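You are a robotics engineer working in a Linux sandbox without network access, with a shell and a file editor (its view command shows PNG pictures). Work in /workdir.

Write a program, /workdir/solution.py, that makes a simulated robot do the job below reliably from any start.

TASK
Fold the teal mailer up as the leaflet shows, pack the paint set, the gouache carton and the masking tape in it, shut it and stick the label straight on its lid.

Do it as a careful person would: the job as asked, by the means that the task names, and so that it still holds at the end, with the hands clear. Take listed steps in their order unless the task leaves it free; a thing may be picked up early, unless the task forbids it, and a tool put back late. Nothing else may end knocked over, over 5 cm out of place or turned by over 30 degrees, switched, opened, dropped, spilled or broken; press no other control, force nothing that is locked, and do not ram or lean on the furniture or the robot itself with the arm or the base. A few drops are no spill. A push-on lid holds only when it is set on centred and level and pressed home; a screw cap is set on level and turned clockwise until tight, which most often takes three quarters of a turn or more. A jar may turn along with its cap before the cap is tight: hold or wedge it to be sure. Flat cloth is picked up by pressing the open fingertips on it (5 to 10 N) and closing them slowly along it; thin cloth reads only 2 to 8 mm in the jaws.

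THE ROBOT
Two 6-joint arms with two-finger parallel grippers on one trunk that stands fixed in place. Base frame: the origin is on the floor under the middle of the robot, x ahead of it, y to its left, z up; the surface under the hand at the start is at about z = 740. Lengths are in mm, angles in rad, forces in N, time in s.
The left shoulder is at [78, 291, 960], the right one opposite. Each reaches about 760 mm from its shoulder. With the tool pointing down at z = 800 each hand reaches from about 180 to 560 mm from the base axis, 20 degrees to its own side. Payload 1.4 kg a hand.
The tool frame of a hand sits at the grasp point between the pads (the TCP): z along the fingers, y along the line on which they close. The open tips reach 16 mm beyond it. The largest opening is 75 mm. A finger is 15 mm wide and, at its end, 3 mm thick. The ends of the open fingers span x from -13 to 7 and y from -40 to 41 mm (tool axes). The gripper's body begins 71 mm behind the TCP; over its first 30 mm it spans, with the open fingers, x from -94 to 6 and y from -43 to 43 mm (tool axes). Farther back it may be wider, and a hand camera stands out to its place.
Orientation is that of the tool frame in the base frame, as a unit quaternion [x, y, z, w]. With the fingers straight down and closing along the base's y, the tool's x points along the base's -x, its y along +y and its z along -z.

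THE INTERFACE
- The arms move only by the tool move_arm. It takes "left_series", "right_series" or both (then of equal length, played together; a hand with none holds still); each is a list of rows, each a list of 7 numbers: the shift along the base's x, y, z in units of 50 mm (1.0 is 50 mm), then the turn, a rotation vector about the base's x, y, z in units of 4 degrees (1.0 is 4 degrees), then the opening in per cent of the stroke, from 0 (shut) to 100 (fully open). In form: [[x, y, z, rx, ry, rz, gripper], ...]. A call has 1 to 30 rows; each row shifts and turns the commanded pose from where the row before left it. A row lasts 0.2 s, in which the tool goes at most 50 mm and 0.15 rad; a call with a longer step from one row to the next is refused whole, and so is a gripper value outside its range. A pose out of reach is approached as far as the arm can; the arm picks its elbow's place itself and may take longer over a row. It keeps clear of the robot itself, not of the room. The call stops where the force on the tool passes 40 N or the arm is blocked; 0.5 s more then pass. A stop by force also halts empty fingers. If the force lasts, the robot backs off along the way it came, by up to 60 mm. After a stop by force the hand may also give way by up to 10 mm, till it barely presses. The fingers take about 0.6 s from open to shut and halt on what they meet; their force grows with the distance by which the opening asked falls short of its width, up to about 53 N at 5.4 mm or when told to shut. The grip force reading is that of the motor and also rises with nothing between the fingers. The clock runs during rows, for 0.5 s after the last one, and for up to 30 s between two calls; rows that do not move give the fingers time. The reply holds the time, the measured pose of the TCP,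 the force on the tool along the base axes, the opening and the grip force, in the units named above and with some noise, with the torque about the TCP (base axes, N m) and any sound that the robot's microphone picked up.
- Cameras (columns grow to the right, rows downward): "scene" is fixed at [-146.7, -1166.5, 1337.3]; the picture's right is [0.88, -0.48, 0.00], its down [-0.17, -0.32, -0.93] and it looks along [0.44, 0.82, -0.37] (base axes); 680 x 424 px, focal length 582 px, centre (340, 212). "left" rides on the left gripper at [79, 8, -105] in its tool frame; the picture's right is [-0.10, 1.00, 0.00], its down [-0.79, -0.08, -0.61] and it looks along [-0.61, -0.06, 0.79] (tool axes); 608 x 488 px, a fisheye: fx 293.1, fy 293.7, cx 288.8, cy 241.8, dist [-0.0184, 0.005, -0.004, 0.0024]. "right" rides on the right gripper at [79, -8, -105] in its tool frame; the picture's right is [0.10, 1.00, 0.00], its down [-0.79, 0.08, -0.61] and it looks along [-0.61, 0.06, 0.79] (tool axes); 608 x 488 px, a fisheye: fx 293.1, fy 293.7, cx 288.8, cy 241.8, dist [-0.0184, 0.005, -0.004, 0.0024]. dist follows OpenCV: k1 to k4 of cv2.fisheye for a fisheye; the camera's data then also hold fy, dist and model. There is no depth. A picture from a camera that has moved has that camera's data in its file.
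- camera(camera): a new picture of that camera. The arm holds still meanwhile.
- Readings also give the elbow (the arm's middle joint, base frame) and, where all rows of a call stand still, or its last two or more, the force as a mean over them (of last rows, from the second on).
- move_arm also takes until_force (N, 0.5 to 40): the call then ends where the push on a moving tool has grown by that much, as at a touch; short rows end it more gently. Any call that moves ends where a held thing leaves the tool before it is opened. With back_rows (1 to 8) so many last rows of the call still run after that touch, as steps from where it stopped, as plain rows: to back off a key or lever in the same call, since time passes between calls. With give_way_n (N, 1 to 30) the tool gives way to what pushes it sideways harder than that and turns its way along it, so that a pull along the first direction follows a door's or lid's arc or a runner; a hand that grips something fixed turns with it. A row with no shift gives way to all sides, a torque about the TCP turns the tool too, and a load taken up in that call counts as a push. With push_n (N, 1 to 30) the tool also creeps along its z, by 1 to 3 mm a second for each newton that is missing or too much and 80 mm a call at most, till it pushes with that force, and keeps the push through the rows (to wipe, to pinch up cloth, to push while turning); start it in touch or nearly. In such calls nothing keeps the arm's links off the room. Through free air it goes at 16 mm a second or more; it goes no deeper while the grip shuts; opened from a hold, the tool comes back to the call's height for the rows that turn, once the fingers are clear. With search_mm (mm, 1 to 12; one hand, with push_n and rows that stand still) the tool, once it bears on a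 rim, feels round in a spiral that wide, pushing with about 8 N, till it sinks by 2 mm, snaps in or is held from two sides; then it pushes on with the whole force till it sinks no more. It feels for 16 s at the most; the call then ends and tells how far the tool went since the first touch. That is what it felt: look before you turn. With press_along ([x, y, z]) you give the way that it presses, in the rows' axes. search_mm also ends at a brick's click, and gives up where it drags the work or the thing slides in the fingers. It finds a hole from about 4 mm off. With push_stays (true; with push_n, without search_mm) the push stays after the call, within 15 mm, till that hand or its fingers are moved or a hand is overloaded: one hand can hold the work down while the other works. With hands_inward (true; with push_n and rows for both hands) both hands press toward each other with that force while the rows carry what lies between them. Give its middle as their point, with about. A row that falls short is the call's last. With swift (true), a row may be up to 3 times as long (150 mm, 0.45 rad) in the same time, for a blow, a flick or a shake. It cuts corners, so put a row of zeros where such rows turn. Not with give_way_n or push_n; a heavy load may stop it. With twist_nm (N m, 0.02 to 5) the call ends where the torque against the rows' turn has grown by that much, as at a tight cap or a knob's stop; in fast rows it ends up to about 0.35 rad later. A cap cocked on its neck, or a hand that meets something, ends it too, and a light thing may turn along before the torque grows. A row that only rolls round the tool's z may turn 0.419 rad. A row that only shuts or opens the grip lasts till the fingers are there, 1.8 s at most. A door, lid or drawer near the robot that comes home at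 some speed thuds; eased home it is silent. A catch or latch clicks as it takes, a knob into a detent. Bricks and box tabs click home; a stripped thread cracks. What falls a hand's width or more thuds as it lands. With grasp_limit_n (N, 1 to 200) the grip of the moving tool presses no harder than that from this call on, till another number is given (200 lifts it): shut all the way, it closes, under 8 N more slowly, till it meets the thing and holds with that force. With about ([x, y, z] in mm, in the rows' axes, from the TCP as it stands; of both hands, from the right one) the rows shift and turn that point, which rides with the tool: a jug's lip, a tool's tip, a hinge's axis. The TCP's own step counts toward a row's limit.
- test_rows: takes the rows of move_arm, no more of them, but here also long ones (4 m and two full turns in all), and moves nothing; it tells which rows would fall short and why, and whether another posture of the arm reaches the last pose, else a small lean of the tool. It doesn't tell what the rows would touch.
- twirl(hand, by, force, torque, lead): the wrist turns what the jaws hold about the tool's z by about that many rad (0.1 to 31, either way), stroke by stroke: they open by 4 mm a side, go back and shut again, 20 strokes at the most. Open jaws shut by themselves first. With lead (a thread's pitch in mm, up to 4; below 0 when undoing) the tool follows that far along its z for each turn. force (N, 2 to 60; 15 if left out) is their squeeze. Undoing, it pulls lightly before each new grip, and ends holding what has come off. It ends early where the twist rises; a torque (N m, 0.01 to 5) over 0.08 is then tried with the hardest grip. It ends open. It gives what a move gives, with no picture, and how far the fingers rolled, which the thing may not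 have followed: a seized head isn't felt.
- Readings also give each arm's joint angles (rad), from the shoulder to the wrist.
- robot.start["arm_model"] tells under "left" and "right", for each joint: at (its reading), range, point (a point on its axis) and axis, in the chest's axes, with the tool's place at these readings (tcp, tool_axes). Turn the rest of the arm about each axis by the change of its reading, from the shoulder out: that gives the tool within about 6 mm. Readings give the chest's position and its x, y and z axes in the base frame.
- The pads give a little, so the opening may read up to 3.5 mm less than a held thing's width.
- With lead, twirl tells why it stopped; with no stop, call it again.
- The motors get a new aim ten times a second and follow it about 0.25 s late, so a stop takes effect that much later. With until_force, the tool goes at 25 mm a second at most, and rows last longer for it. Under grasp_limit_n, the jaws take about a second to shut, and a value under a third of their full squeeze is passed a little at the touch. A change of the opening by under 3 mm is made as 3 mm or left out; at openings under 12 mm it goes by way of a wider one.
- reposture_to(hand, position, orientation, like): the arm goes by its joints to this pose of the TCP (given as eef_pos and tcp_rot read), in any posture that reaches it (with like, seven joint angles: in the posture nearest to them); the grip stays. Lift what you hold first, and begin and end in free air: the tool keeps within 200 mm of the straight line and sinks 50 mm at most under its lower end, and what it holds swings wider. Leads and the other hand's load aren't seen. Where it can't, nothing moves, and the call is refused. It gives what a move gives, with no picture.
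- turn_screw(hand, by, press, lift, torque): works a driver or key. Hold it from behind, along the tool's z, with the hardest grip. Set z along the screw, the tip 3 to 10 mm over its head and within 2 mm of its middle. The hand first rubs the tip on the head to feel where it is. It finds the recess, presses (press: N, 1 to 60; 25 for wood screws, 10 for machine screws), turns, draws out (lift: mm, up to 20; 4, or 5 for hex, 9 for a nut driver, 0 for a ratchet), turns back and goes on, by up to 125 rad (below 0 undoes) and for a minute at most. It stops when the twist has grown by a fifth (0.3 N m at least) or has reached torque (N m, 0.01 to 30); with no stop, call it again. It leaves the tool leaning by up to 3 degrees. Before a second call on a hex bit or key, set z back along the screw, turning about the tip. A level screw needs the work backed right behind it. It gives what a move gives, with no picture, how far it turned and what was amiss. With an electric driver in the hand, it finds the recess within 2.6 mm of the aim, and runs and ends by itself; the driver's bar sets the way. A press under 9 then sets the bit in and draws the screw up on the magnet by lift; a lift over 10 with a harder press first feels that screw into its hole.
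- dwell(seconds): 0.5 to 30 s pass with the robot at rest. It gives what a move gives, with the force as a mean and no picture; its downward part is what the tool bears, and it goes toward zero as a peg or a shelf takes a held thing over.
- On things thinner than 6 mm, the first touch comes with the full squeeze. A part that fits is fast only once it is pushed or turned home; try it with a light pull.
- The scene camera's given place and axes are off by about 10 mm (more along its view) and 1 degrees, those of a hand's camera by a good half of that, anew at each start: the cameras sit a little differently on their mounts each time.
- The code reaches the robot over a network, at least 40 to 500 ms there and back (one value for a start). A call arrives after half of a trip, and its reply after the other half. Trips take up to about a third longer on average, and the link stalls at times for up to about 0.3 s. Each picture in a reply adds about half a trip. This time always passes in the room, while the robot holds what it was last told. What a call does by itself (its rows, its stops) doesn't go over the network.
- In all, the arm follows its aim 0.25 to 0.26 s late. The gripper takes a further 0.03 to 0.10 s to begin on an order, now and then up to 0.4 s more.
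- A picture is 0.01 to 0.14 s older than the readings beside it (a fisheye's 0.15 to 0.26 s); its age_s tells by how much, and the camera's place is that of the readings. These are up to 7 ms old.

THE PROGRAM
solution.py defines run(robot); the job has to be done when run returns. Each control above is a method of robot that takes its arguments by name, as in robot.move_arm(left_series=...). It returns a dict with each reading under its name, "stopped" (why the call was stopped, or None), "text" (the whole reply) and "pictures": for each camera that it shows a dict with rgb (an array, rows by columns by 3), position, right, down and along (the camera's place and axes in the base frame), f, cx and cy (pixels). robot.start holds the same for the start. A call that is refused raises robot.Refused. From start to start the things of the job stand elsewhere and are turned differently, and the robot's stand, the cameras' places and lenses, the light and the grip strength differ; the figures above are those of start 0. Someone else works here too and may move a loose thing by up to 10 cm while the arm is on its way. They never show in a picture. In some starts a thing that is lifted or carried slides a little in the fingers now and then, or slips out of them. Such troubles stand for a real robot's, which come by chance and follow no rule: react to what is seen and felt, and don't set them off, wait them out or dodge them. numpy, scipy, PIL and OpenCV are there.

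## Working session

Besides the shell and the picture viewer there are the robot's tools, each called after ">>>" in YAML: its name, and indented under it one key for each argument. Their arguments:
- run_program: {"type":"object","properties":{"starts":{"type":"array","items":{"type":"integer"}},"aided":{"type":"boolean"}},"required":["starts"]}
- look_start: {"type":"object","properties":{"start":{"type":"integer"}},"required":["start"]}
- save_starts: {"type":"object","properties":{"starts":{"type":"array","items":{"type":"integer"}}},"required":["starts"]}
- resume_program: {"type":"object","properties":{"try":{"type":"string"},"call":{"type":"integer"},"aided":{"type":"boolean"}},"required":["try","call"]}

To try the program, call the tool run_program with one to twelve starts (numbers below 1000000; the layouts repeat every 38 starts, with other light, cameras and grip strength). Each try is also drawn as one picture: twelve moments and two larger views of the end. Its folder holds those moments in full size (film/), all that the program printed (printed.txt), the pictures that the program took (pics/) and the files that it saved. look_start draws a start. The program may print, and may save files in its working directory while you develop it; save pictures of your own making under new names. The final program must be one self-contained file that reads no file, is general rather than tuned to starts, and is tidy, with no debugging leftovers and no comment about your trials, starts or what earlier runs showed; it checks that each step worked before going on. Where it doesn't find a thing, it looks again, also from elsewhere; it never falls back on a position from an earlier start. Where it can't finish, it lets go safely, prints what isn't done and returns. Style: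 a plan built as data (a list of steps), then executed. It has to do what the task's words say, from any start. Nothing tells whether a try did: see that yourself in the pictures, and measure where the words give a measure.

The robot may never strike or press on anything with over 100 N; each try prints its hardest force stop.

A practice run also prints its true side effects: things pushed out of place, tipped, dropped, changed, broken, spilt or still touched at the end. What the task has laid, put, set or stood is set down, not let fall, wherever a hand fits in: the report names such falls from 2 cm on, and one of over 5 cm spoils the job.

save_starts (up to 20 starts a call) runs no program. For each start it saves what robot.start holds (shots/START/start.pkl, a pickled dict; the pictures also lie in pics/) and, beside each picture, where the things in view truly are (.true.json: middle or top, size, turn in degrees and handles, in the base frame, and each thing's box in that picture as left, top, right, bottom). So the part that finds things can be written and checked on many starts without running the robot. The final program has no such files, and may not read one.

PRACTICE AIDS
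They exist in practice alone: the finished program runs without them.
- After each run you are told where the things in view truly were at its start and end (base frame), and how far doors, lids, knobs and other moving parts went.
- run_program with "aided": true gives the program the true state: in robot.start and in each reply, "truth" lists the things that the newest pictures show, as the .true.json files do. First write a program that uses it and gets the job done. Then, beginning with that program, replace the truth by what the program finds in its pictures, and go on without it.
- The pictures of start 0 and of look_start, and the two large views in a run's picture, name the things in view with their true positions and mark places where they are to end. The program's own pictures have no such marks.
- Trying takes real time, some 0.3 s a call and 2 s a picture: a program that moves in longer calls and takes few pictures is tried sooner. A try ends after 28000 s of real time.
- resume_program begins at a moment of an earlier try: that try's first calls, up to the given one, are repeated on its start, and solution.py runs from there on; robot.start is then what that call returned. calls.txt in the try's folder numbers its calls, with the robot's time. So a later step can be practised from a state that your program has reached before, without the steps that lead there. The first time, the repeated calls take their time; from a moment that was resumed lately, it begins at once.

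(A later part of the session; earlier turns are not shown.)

View /tmp/m.png

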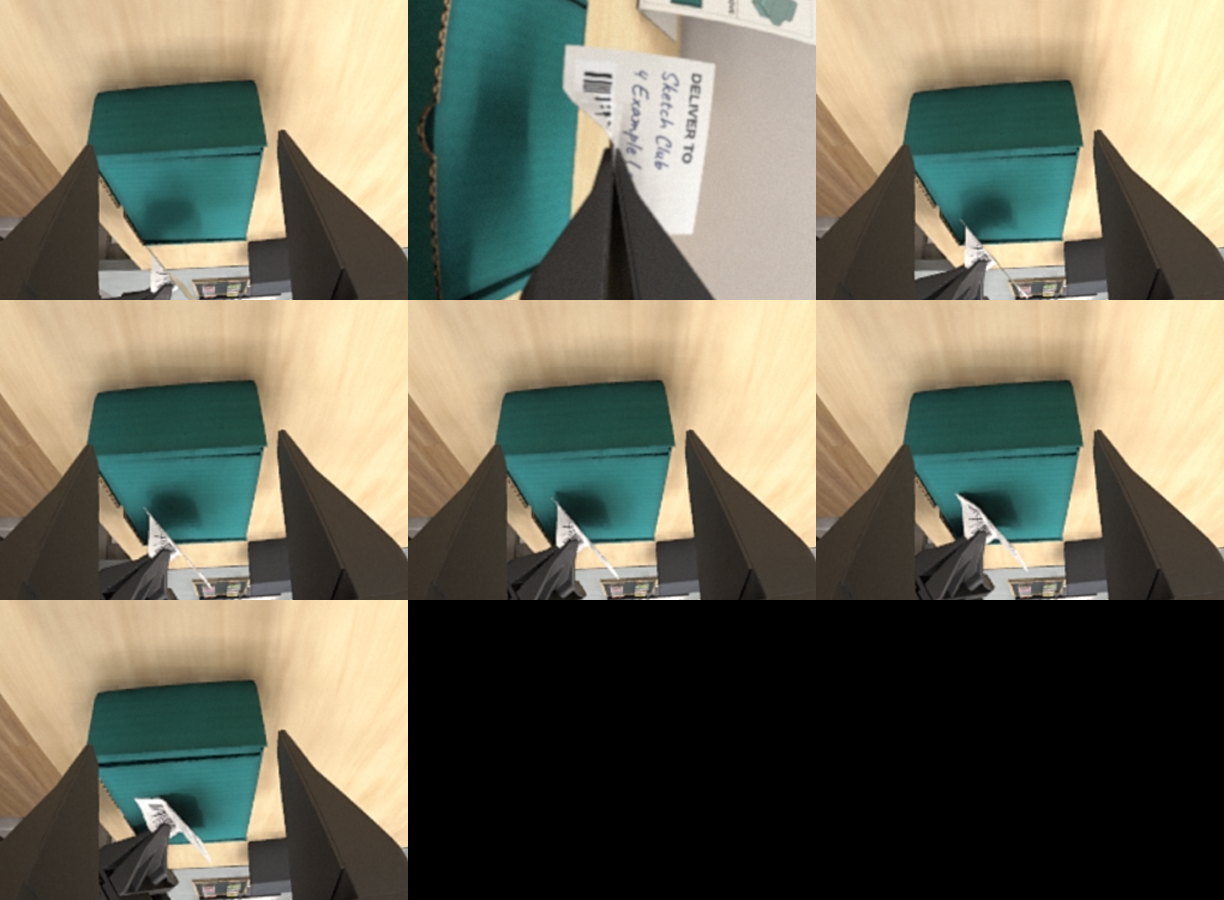

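```bash
cd /workdir/v2 && ls -la && wc -l c*.py y1.py dbg.py off.py lib.py && cat m.sh t.sh f.sh
```

```text
total 248
drwxr-xr-x 2 agent agent  4096 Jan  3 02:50 .
drwxr-xr-x 9 agent agent  4096 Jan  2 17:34 ..
-rw-r--r-- 1 agent agent  4215 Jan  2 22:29 c1.py
-rw-r--r-- 1 agent agent 13199 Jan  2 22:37 c2.py
-rw-r--r-- 1 agent agent  9030 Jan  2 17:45 c3.py
-rw-r--r-- 1 agent agent  2803 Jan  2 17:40 c4.py
-rw-r--r-- 1 agent agent  2475 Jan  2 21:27 c5.py
-rw-r--r-- 1 agent agent  6292 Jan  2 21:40 c6.py
-rw-r--r-- 1 agent agent  9358 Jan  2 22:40 dbg.py
-rw-r--r-- 1 agent agent  1252 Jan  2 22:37 dry.py
-rw-r--r-- 1 agent agent   178 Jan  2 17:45 drypatch.py
-rwxr-xr-x 1 agent agent   192 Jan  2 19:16 f.sh
-rw-r--r-- 1 agent agent   758 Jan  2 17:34 lib.py
-rwxr-xr-x 1 agent agent   103 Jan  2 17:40 m.sh
-rw-r--r-- 1 agent agent  3535 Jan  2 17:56 off.py
-rw-r--r-- 1 agent agent   462 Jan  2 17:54 p.py
-rwxr-xr-x 1 agent agent   266 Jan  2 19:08 t.sh
-rw-r--r-- 1 agent agent   604 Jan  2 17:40 x1.py
-rw-r--r-- 1 agent agent   982 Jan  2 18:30 x10.py
-rw-r--r-- 1 agent agent  1482 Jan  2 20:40 x11.py
-rw-r--r-- 1 agent agent  1583 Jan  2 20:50 x12.py
-rw-r--r-- 1 agent agent  1664 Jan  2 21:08 x13.py
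-rw-r--r-- 1 agent agent   265 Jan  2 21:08 x14.py
-rw-r--r-- 1 agent agent   545 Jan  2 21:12 x15.py
-rw-r--r-- 1 agent agent   959 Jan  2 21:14 x16.py
-rw-r--r-- 1 agent agent   701 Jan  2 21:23 x17.py
-rw-r--r-- 1 agent agent   555 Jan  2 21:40 x18.py
-rw-r--r-- 1 agent agent   481 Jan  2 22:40 x19.py
-rw-r--r-- 1 agent agent   742 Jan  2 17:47 x2.py
-rw-r--r-- 1 agent agent   342 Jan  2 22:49 x20.py
-rw-r--r-- 1 agent agent   633 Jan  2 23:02 x21.py
-rw-r--r-- 1 agent agent   338 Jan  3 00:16 x22.py
-rw-r--r-- 1 agent agent   558 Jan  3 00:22 x23.py
-rw-r--r-- 1 agent agent   621 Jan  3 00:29 x24.py
-rw-r--r-- 1 agent agent   141 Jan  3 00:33 x25.py
-rw-r--r-- 1 agent agent   149 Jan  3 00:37 x26.py
-rw-r--r-- 1 agent agent   432 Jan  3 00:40 x27.py
-rw-r--r-- 1 agent agent   535 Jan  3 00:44 x28.py
-rw-r--r-- 1 agent agent   721 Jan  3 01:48 x29.py
-rw-r--r-- 1 agent agent  1060 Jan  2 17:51 x3.py
-rw-r--r-- 1 agent agent   955 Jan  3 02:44 x30.py
-rw-r--r-- 1 agent agent   443 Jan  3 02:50 x31.py
-rw-r--r-- 1 agent agent  1108 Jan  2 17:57 x4.py
-rw-r--r-- 1 agent agent   825 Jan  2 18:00 x5.py
-rw-r--r-- 1 agent agent   720 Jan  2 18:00 x6.py
-rw-r--r-- 1 agent agent   477 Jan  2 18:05 x7.py
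-rw-r--r-- 1 agent agent  1129 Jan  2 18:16 x8.py
-rw-r--r-- 1 agent agent  1712 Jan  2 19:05 x9.py
-rw-r--r-- 1 agent agent 19826 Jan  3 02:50 y1.py
  143 c1.py
  269 c2.py
  180 c3.py
   62 c4.py
   55 c5.py
  130 c6.py
  283 y1.py
  148 dbg.py
   59 off.py
   14 lib.py
 1343 total
#!/bin/bash
cd /workdir/v2; cat c[0-9].py dbg.py $1.py > ../solution.py; [ -z "$2" ] && python3 dry.py
#!/bin/bash
# t.sh [from-call [to-call]] : trace of the newest run
d=$(ls -d /workdir/runs/${3}* | tail -1); awk -v a=${1:-0} -v b=${2:-99999} '/^[0-9]/{n=$1} n>=a&&n<=b&&!/##/{ if ($1=="#") printf " %s", $0; else printf "\n%s", $0 }' $d/trace.txt | tr -s ' '; echo
#!/bin/bash
# the end views of the newest run -> /tmp/m.png
d=$(ls -d /workdir/runs/${1}* | tail -1); python3 -c "
import cv2
im=cv2.imread('$d/film.png'); cv2.imwrite('/tmp/m.png',im[600:])"
```

```bash
cd /workdir/v2 && cat c1.py c2.py
```

```text
"""Folds a roll-end mailer, packs it, shuts it and labels it.

Lengths are in mm, forces in N, joint angles in rad and all other angles in degrees.
The mailer's frame has its origin under the middle of the base, x to the right and y to the back wall.
"""
import math
import re

import cv2
import numpy as np
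from numpy.linalg import inv, norm
from scipy.optimize import least_squares
from scipy.spatial.transform import Rotation

TABLE = 740.0
X, Y, Z = np.eye(3)
ZERO = np.zeros(3)


class Trouble(Exception):
    """Something did not go as it should."""


# ---------------------------------------------------------------- geometry

def unit(v):
    return np.asarray(v, float) / norm(v)


def sin(degrees):
    return math.sin(math.radians(degrees))


def cos(degrees):
    return math.cos(math.radians(degrees))


def bearing(degrees):
    return np.array([cos(degrees), sin(degrees), 0.0])


def wrap(degrees):
    return (degrees + 180) % 360 - 180


def from_rotvec(v):
    return cv2.Rodrigues(np.array(v, float))[0]


def to_rotvec(R):
    return cv2.Rodrigues(np.ascontiguousarray(R))[0].ravel()


def turn(axis, degrees):
    return from_rotvec(unit(axis) * math.radians(degrees))


def pose(p, R=np.eye(3)):
    T = np.eye(4)
    T[:3, :3], T[:3, 3] = R, p
    return T


def about(p, R):
    """The turn R about the point p."""
    return pose(p - R @ p, R)


def on_table(x, y, yaw):
    return pose([x, y, TABLE], turn(Z, yaw))


def yaw_of(T):
    return math.degrees(math.atan2(T[1, 0], T[0, 0]))


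def apply(T, points):
    return np.asarray(points, float) @ T[:3, :3].T + T[:3, 3]


def shifted(T, d):
    return pose(T[:3, 3] + d, T[:3, :3])


def nudged(T, x):
    """T moved along its own axes by x[:3] and turned about them by x[3:6] degrees."""
    return T @ pose(x[:3], from_rotvec(np.radians(x[3:6])))


def difference(A, B):
    """The shift and the rotation vector that take B to A."""
    return A[:3, 3] - B[:3, 3], to_rotvec(A[:3, :3] @ B[:3, :3].T)


def blend(A, B, t):
    d, w = difference(B, A)
    return pose(A[:3, 3] + d * t, from_rotvec(w * t) @ A[:3, :3])


def aim(toward, tilt, camera):
    """Tool axes: fingers down with the hand camera on one bearing, then tilted to point toward another."""
    x = bearing(camera)
    return turn(np.cross(bearing(toward), Z), tilt) @ np.c_[x, np.cross(-Z, x), -Z]


class Picture:
    """A picture with the lens and the pose of the camera that took it."""

    def __init__(self, data):
        self.rgb = data['rgb']
        self.focal = np.array([data['f'], data.get('fy', data['f'])])
        self.centre = np.array([data['cx'], data['cy']])
        self.fisheye = np.array(data['dist']) if data.get('model') == 'fisheye' else None
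        axes = np.c_[data['right'], data['down'], data['along']]
        self.pose = pose(data['position'], Rotation.from_matrix(axes).as_matrix())

    def stretch(self, angle):
        return np.polyval(np.r_[self.fisheye[::-1], 1], np.minimum(angle ** 2, 2.5))

    def project(self, points, T=None):
        T = self.pose if T is None else T
        p = (np.asarray(points, float) - T[:3, 3]) @ T[:3, :3]
        if self.fisheye is None:
            return p[..., :2] / np.maximum(p[..., 2:], 1.0) * self.focal + self.centre
        r = norm(p[..., :2], axis=-1, keepdims=True) + 1e-9
        angle = np.arctan2(r, p[..., 2:])
        return p[..., :2] / r * angle * self.stretch(angle) * self.focal + self.centre

    def on_level(self, pixels, z):
        """Where the rays through these pixels meet the height z."""
        x = (np.asarray(pixels, float) - self.centre) / self.focal
        angle = r = norm(x, axis=-1, keepdims=True) + 1e-9
        for _ in range(5):
            angle = np.arctan(r) if self.fisheye is None else r / self.stretch(angle)
        rays = np.concatenate([x / r * np.sin(angle), np.cos(angle)], -1) @ self.pose[:3, :3].T
        return self.pose[:3, 3] + rays * (z - self.pose[2, 3]) / rays[..., 2:]

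    def sample(self, pixels):
        """Colours at a two-dimensional array of pixels; black outside the picture."""
        uv = np.asarray(pixels, np.float32)
        return cv2.remap(self.rgb.astype(np.float32), uv[..., 0], uv[..., 1], cv2.INTER_LINEAR)


# ---------------------------------------------------------------- the arms

JOINTS = [0, 1, 3, 4, 5, 6]                                     # the readings that belong to real joints
STIFFNESS = np.array([80, 80, 80, 10, 10, 10]) * 1000.0         # of the motors, N mm a radian
FLEX = np.array([0.14, 0.14, 0.14, 0.07, 0.07, 0.02])           # unread give, as a share of the motors' give
STICTION = np.radians([0.14, 0.33, 0.27, 0.25, 0.24, 0.16])     # how far a moving joint trails its command
TIP = np.array([-2.0, 0.0, 15.0])                               # the middle of the shut fingertips, tool axes
OPEN_TIPS = np.array([[5.5, -39.0, 15.0], [5.5, 39.6, 15.0]])   # their corners as the hand camera sees them open
OPEN = 75.0


class Arm:
    """One arm: its fitted kinematics, its latest readings and what it was last told."""
    holding = adrift = False

    def __init__(self, start, name):
        self.name, self.side = name, 1 if name == 'left' else -1
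        model = start['arm_model'][name]
        chest = pose(start['chest position'], np.array(start['chest axes']).T)
        self.rest = np.array(model['at'])[JOINTS]
        self.limits = np.array(model['range'])[JOINTS].T
        self.points = apply(chest, model['point'])[JOINTS]
        self.axes = np.array([unit(chest[:3, :3] @ model['axis'][j]) for j in JOINTS])
        self.tool = chest @ pose(model['tcp'], Rotation.from_matrix(np.array(model['tool_axes']).T).as_matrix())
        self.read(start)
        self.given_mount = inv(self.reading) @ Picture(start['pictures'][name]).pose
        self.trim, self.lead = np.zeros(6), np.zeros(6)
        self.point, self.grip, self.holding = TIP, min(self.width, OPEN), False
        self.forget_commands()
        self.adopt(np.zeros(18))

    def read(self, reply):
        axes = Rotation.from_quat(reply[self.name + '_tcp_rot']).as_matrix()
        self.reading = pose(reply[self.name + '_eef_pos'], axes)
        self.q = np.array(reply[self.name + '_joint angles'])[JOINTS]
        self.width = reply[self.name + '_grip_width']

    def forget_commands(self):
        self.sent, self.target = self.reading, self.q
        self.push, self.bend = ZERO, np.zeros(6)

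    def adopt(self, fit):
        """Takes on joint offsets (6), a shift and a turn of the whole arm (6) and of its camera (6)."""
        self.fit, self.offsets = fit, np.radians(fit[:6])
        self.stand = shifted(about(self.points[0], from_rotvec(np.radians(fit[9:12]))), fit[6:9])
        self.mount = nudged(self.given_mount, fit[12:])

    def nominal(self, q):
        """The tool pose, joint points and joint axes that the controller reckons with."""
        T, points, axes = np.eye(4), [], []
        for point, axis, angle in zip(self.points, self.axes, q - self.rest):
            points.append(apply(T, point))
            axes.append(T[:3, :3] @ axis)
            T = T @ about(point, from_rotvec(axis * angle))
        return T @ self.tool, np.array(points), np.array(axes)

    def actual(self, q):
        """The real tool pose at these readings, with the offsets and the sag, and its Jacobian."""
        T, points, axes = self.nominal(q)
        places = np.array([points[1:3].mean(0), points[2:4].mean(0), points[4], apply(T, [-35, 0, -110])])
        weights = np.array([12, 12, 4.4, 11]) * (np.array([1, 2, 3, 5]) >= np.arange(6)[:, None])
        moments = np.cross(weights @ places - weights.sum(1)[:, None] * points, -Z)
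        T, points, axes = self.nominal(q + self.offsets + (moments * axes).sum(1) * FLEX / STIFFNESS)
        return self.stand @ T, np.r_[np.cross(axes, T[:3, 3] - points).T, axes.T]

    def solve(self, T, q, lever=200.0, margin=0.0):
        """Joint angles near q that bring the real tool to T, and the distance left."""
        low, high = self.limits[0] + margin, self.limits[1] - margin
        scale = np.repeat([1, lever], 3)
        for _ in range(50):
            now, J = self.actual(q)
            error, J = np.concatenate(difference(T, now)) * scale, J * scale[:, None]
            if norm(error) < 0.05:
                break
            for _ in range(2):
                step = np.linalg.solve(J.T @ J + 25 * np.eye(6), J.T @ error)
                J = J * ~((q <= low) & (step < 0) | (q >= high) & (step > 0))
            if np.abs(step).max() < 1e-4:
                break
            q = np.clip(q + step * min(1, 0.4 / np.abs(step).max()), low, high)
        return q, norm(error)

    def reaches(self, T, margin=0.15):
        q, left = self.solve(T, self.rest, margin=margin)
        return left < 1 and q[2] > 0.55

    def loaded(self):
        """The joint readings with the give that the present load adds to them unread."""
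        return self.q + FLEX * (self.q - self.target - self.bend)

    def now(self):
        return self.actual(self.loaded())[0]

    def goal(self):
        return self.actual(self.target)[0]

    def point_jacobian(self, q):
        T, J = self.actual(q)
        return J[:3] + np.cross(J[3:].T, T[:3, :3] @ self.point).T

    def give(self):
        """The compliance at the working point, mm a newton, in base axes."""
        J = self.point_jacobian(self.target)
        return J * (1 + FLEX) / STIFFNESS @ J.T

    def command(self, q, push):
        """The pose to ask for so that the joints end at q while the working point pushes with this force."""
        bend = self.point_jacobian(q).T @ push * (1 + FLEX) / STIFFNESS
        self.lead = np.clip(self.lead + (q + bend - self.target - self.bend) / 0.002, -1, 1)
        self.target, self.bend, self.push = q, bend, push
        return self.nominal(q + bend + self.trim + STICTION * self.lead)[0]

    def row(self, T, push, grip):
        """One row of move_arm toward the real pose T."""
        (q, left), self.grip = self.solve(T, self.target), grip
        if left > 5:
            raise Trouble(f'the {self.name} hand cannot reach {T[:3, 3].round()}')
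        d, w = difference(self.command(q, push), self.sent)
        if norm(d) < 0.1 and norm(w) < 1e-3:
            d = w = ZERO
        d, w = d * 49.5 / max(norm(d), 49.5), w * 0.148 / max(norm(w), 0.148)
        self.sent = pose(self.sent[:3, 3] + d, from_rotvec(w) @ self.sent[:3, :3])
        return [float(v) for v in (*d / 50, *np.degrees(w) / 4, 100 * self.grip / OPEN)]


def rows_needed(A, f, B, g, step):
    """How many rows take a tool from pose A and push f to B and g; it slows down where it comes into touch."""
    d, w = difference(B, A)
    most = (min(step, 3.5), 0.13, 1) if g.any() and not f.any() else (step, min(0.13, step / 120), 3)
    return max(1, math.ceil(max(norm(v) / m for v, m in zip((d, w, g - f), most)) - 0.01))


class Rig:
    """Both arms and the cameras."""
    clicks = 0

    def __init__(self, robot):
        self.robot, self.clicks = robot, 0
        self.left, self.right = self.arms = [Arm(robot.start, name) for name in ('left', 'right')]

    def move(self, ways, step=30, rest=0, **options):
        """Plays ways {arm: [(pose, push, opening), ...]} together, step mm a row, then stands for some rows."""
        stops = {arm: [(arm.goal(), arm.push, arm.grip)] + way for arm, way in ways.items()}
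        dense = {arm: [] for arm in ways}
        for k in range(1, max(map(len, stops.values()))):
            legs = {arm: (way[min(k, len(way)) - 1], way[min(k, len(way) - 1)]) for arm, way in stops.items()}
            n = max(rows_needed(*first[:2], *last[:2], step) for first, last in legs.values())
            for arm, ((A, f, u), (B, g, v)) in legs.items():
                dense[arm] += [(blend(A, B, t), f + (g - f) * t, u + (v - u) * t) for t in np.arange(1, n + 1) / n]
        self.play({arm: way + way[-1:] * rest for arm, way in dense.items()}, options)

    def play(self, ways, options):
        """Sends ways with one stop a row. A panel that springs out of open jaws halts both arms; they go on from there."""
        while any(ways.values()):
            standing = {arm: [(arm.goal(), arm.push, arm.grip)] for arm in self.arms}
            halt = self.send({arm.name + '_series': [arm.row(*stop) for stop in way[:30]]
                              for arm, way in ways.items()}, options)
            if halt:
                self.move({**standing, **{arm: [way[halt - 1]] for arm, way in ways.items()}}, step=10)
            ways = {arm: way[halt or 30:] for arm, way in ways.items()}

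    def send(self, rows, options):
        """Plays rows; gives the number of the row in which a harmless halt came, if one did."""
        reply = self.robot.move_arm(**rows, **options)
        stopped, self.clicks = reply['stopped'], self.clicks + reply['text'].count('click')
        for arm in self.arms:
            before = arm.reading
            arm.read(reply)
            if stopped or arm.name + ' hand out of reach' in reply['text']:
                arm.forget_commands()
                arm.sent, arm.adrift = arm.reading if arm.name + '_series' in rows else before, True
        halt = re.search(r'row (\d+) \((\w+) hand\): the held thing left', stopped or '')
        if halt and not getattr(self, halt[2]).holding:
            return int(halt[1])
        if stopped or 'out of reach' in reply['text']:
            raise Trouble(f"a move was cut short: {stopped or 'out of reach'}")

    def travel(self, arm, poses):
        """Takes a free hand straight through these poses, turning it as its joints allow."""
        way, q = [], arm.target
        for T in poses:
            goal = arm.solve(T, arm.rest, lever=40, margin=0.03)[0]
            start = arm.actual(q)[0]
            d, w = difference(arm.actual(goal)[0], start)
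            n = math.ceil(max(norm(d) / 36, norm(w) / 0.11, np.abs(goal - q).max() / 0.15, 0.1))
            for t in np.arange(1, n + 1) / n:
                between = q + (goal - q) * t
                straight = pose(start[:3, 3] + d * t, arm.actual(between)[0][:3, :3])
                way.append((arm.actual(arm.solve(straight, between, lever=40, margin=0.03)[0])[0], ZERO, arm.grip))
            q = goal
        self.move({arm: way}, step=42, rest=1)
        if arm.adrift:
            self.anchor(arm)

    def anchor(self, arm):
        """After a stop the commanded pose is only roughly known; this sets it outright."""
        try:
            arm.read(self.robot.reposture_to(
                hand=arm.name, position=arm.sent[:3, 3].tolist(), like=np.insert(arm.q, 2, 0).tolist(),
                orientation=Rotation.from_matrix(arm.sent[:3, :3]).as_quat().tolist()))
            arm.adrift = False
        except self.robot.Refused:
            pass

    def look(self, arm):
        picture = Picture(self.robot.camera(camera=arm.name)['pictures'][arm.name])
        picture.pose = arm.now() @ arm.mount
        return picture


class Hand:
    """An arm that works in the frame of a thing; with mirror -1 that frame's x is read the other way round."""

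    def __init__(self, rig, arm, thing, mirror=1):
        self.rig, self.arm, self.thing = rig, arm, thing
        self.flip, self.flip_tool = np.diag([mirror, 1.0, 1.0]), np.diag([1.0, mirror, 1.0])
        self.work_with(TIP)

    def work_with(self, point):
        """Makes this point of the tool the one that places and pushes refer to."""
        self.point, self.arm.point = np.array(point, float), self.flip_tool @ point

    def axes(self):
        return self.thing.frame[:3, :3] @ self.flip

    def pose(self, p, R):
        return pose(self.thing.frame[:3, 3] + self.axes() @ (p - R @ self.point), self.axes() @ R @ self.flip_tool)

    def local(self, T):
        """The working point and the tool axes of a tool pose."""
        R = self.axes().T @ T[:3, :3] @ self.flip_tool
        return self.axes().T @ (T[:3, 3] - self.thing.frame[:3, 3]) + R @ self.point, R

    def tip(self):
        return self.local(self.arm.now())[0]

    def goal(self):
        return self.local(self.arm.goal())

    def way(self, *stops):
        """Stops are (place, tool axes), followed by a push and an opening where these are wanted."""
        def stop(p, R, push=ZERO, grip=self.arm.grip):
            return self.pose(np.array(p, float), R), self.axes() @ push, grip

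        return {self.arm: [stop(*s) for s in stops]}

    def move(self, *stops, step=20, rest=0, grip=None, **options):
        if grip is not None:
            self.arm.grip = grip
        self.rig.move(self.way(*stops), step, rest, **options)

    def push(self, force, **options):
        self.move((*self.goal(), np.array(force, float)), **{'rest': 1, **options})

    def go(self, p, R, over=0, back=30, grip=None):
        """Rises to a height, crosses over, and comes in along the fingers."""
        if grip is not None:
            self.arm.grip = grip
        start, near = self.arm.goal(), self.pose(p - R[:, 2] * back, R)
        z = max(start[2, 3], near[2, 3], TABLE + over)
        self.rig.travel(self.arm, [shifted(T, Z * (z - T[2, 3])) for T in (start, near)] + [near])
        if back:
            self.move((p, R), step=12, rest=1)

    def withdraw(self, distance):
        """Eases off and backs out along the fingers."""
        p, R = self.goal()
        self.move((p, R), (p - R[:, 2] * distance, R), step=15)
```

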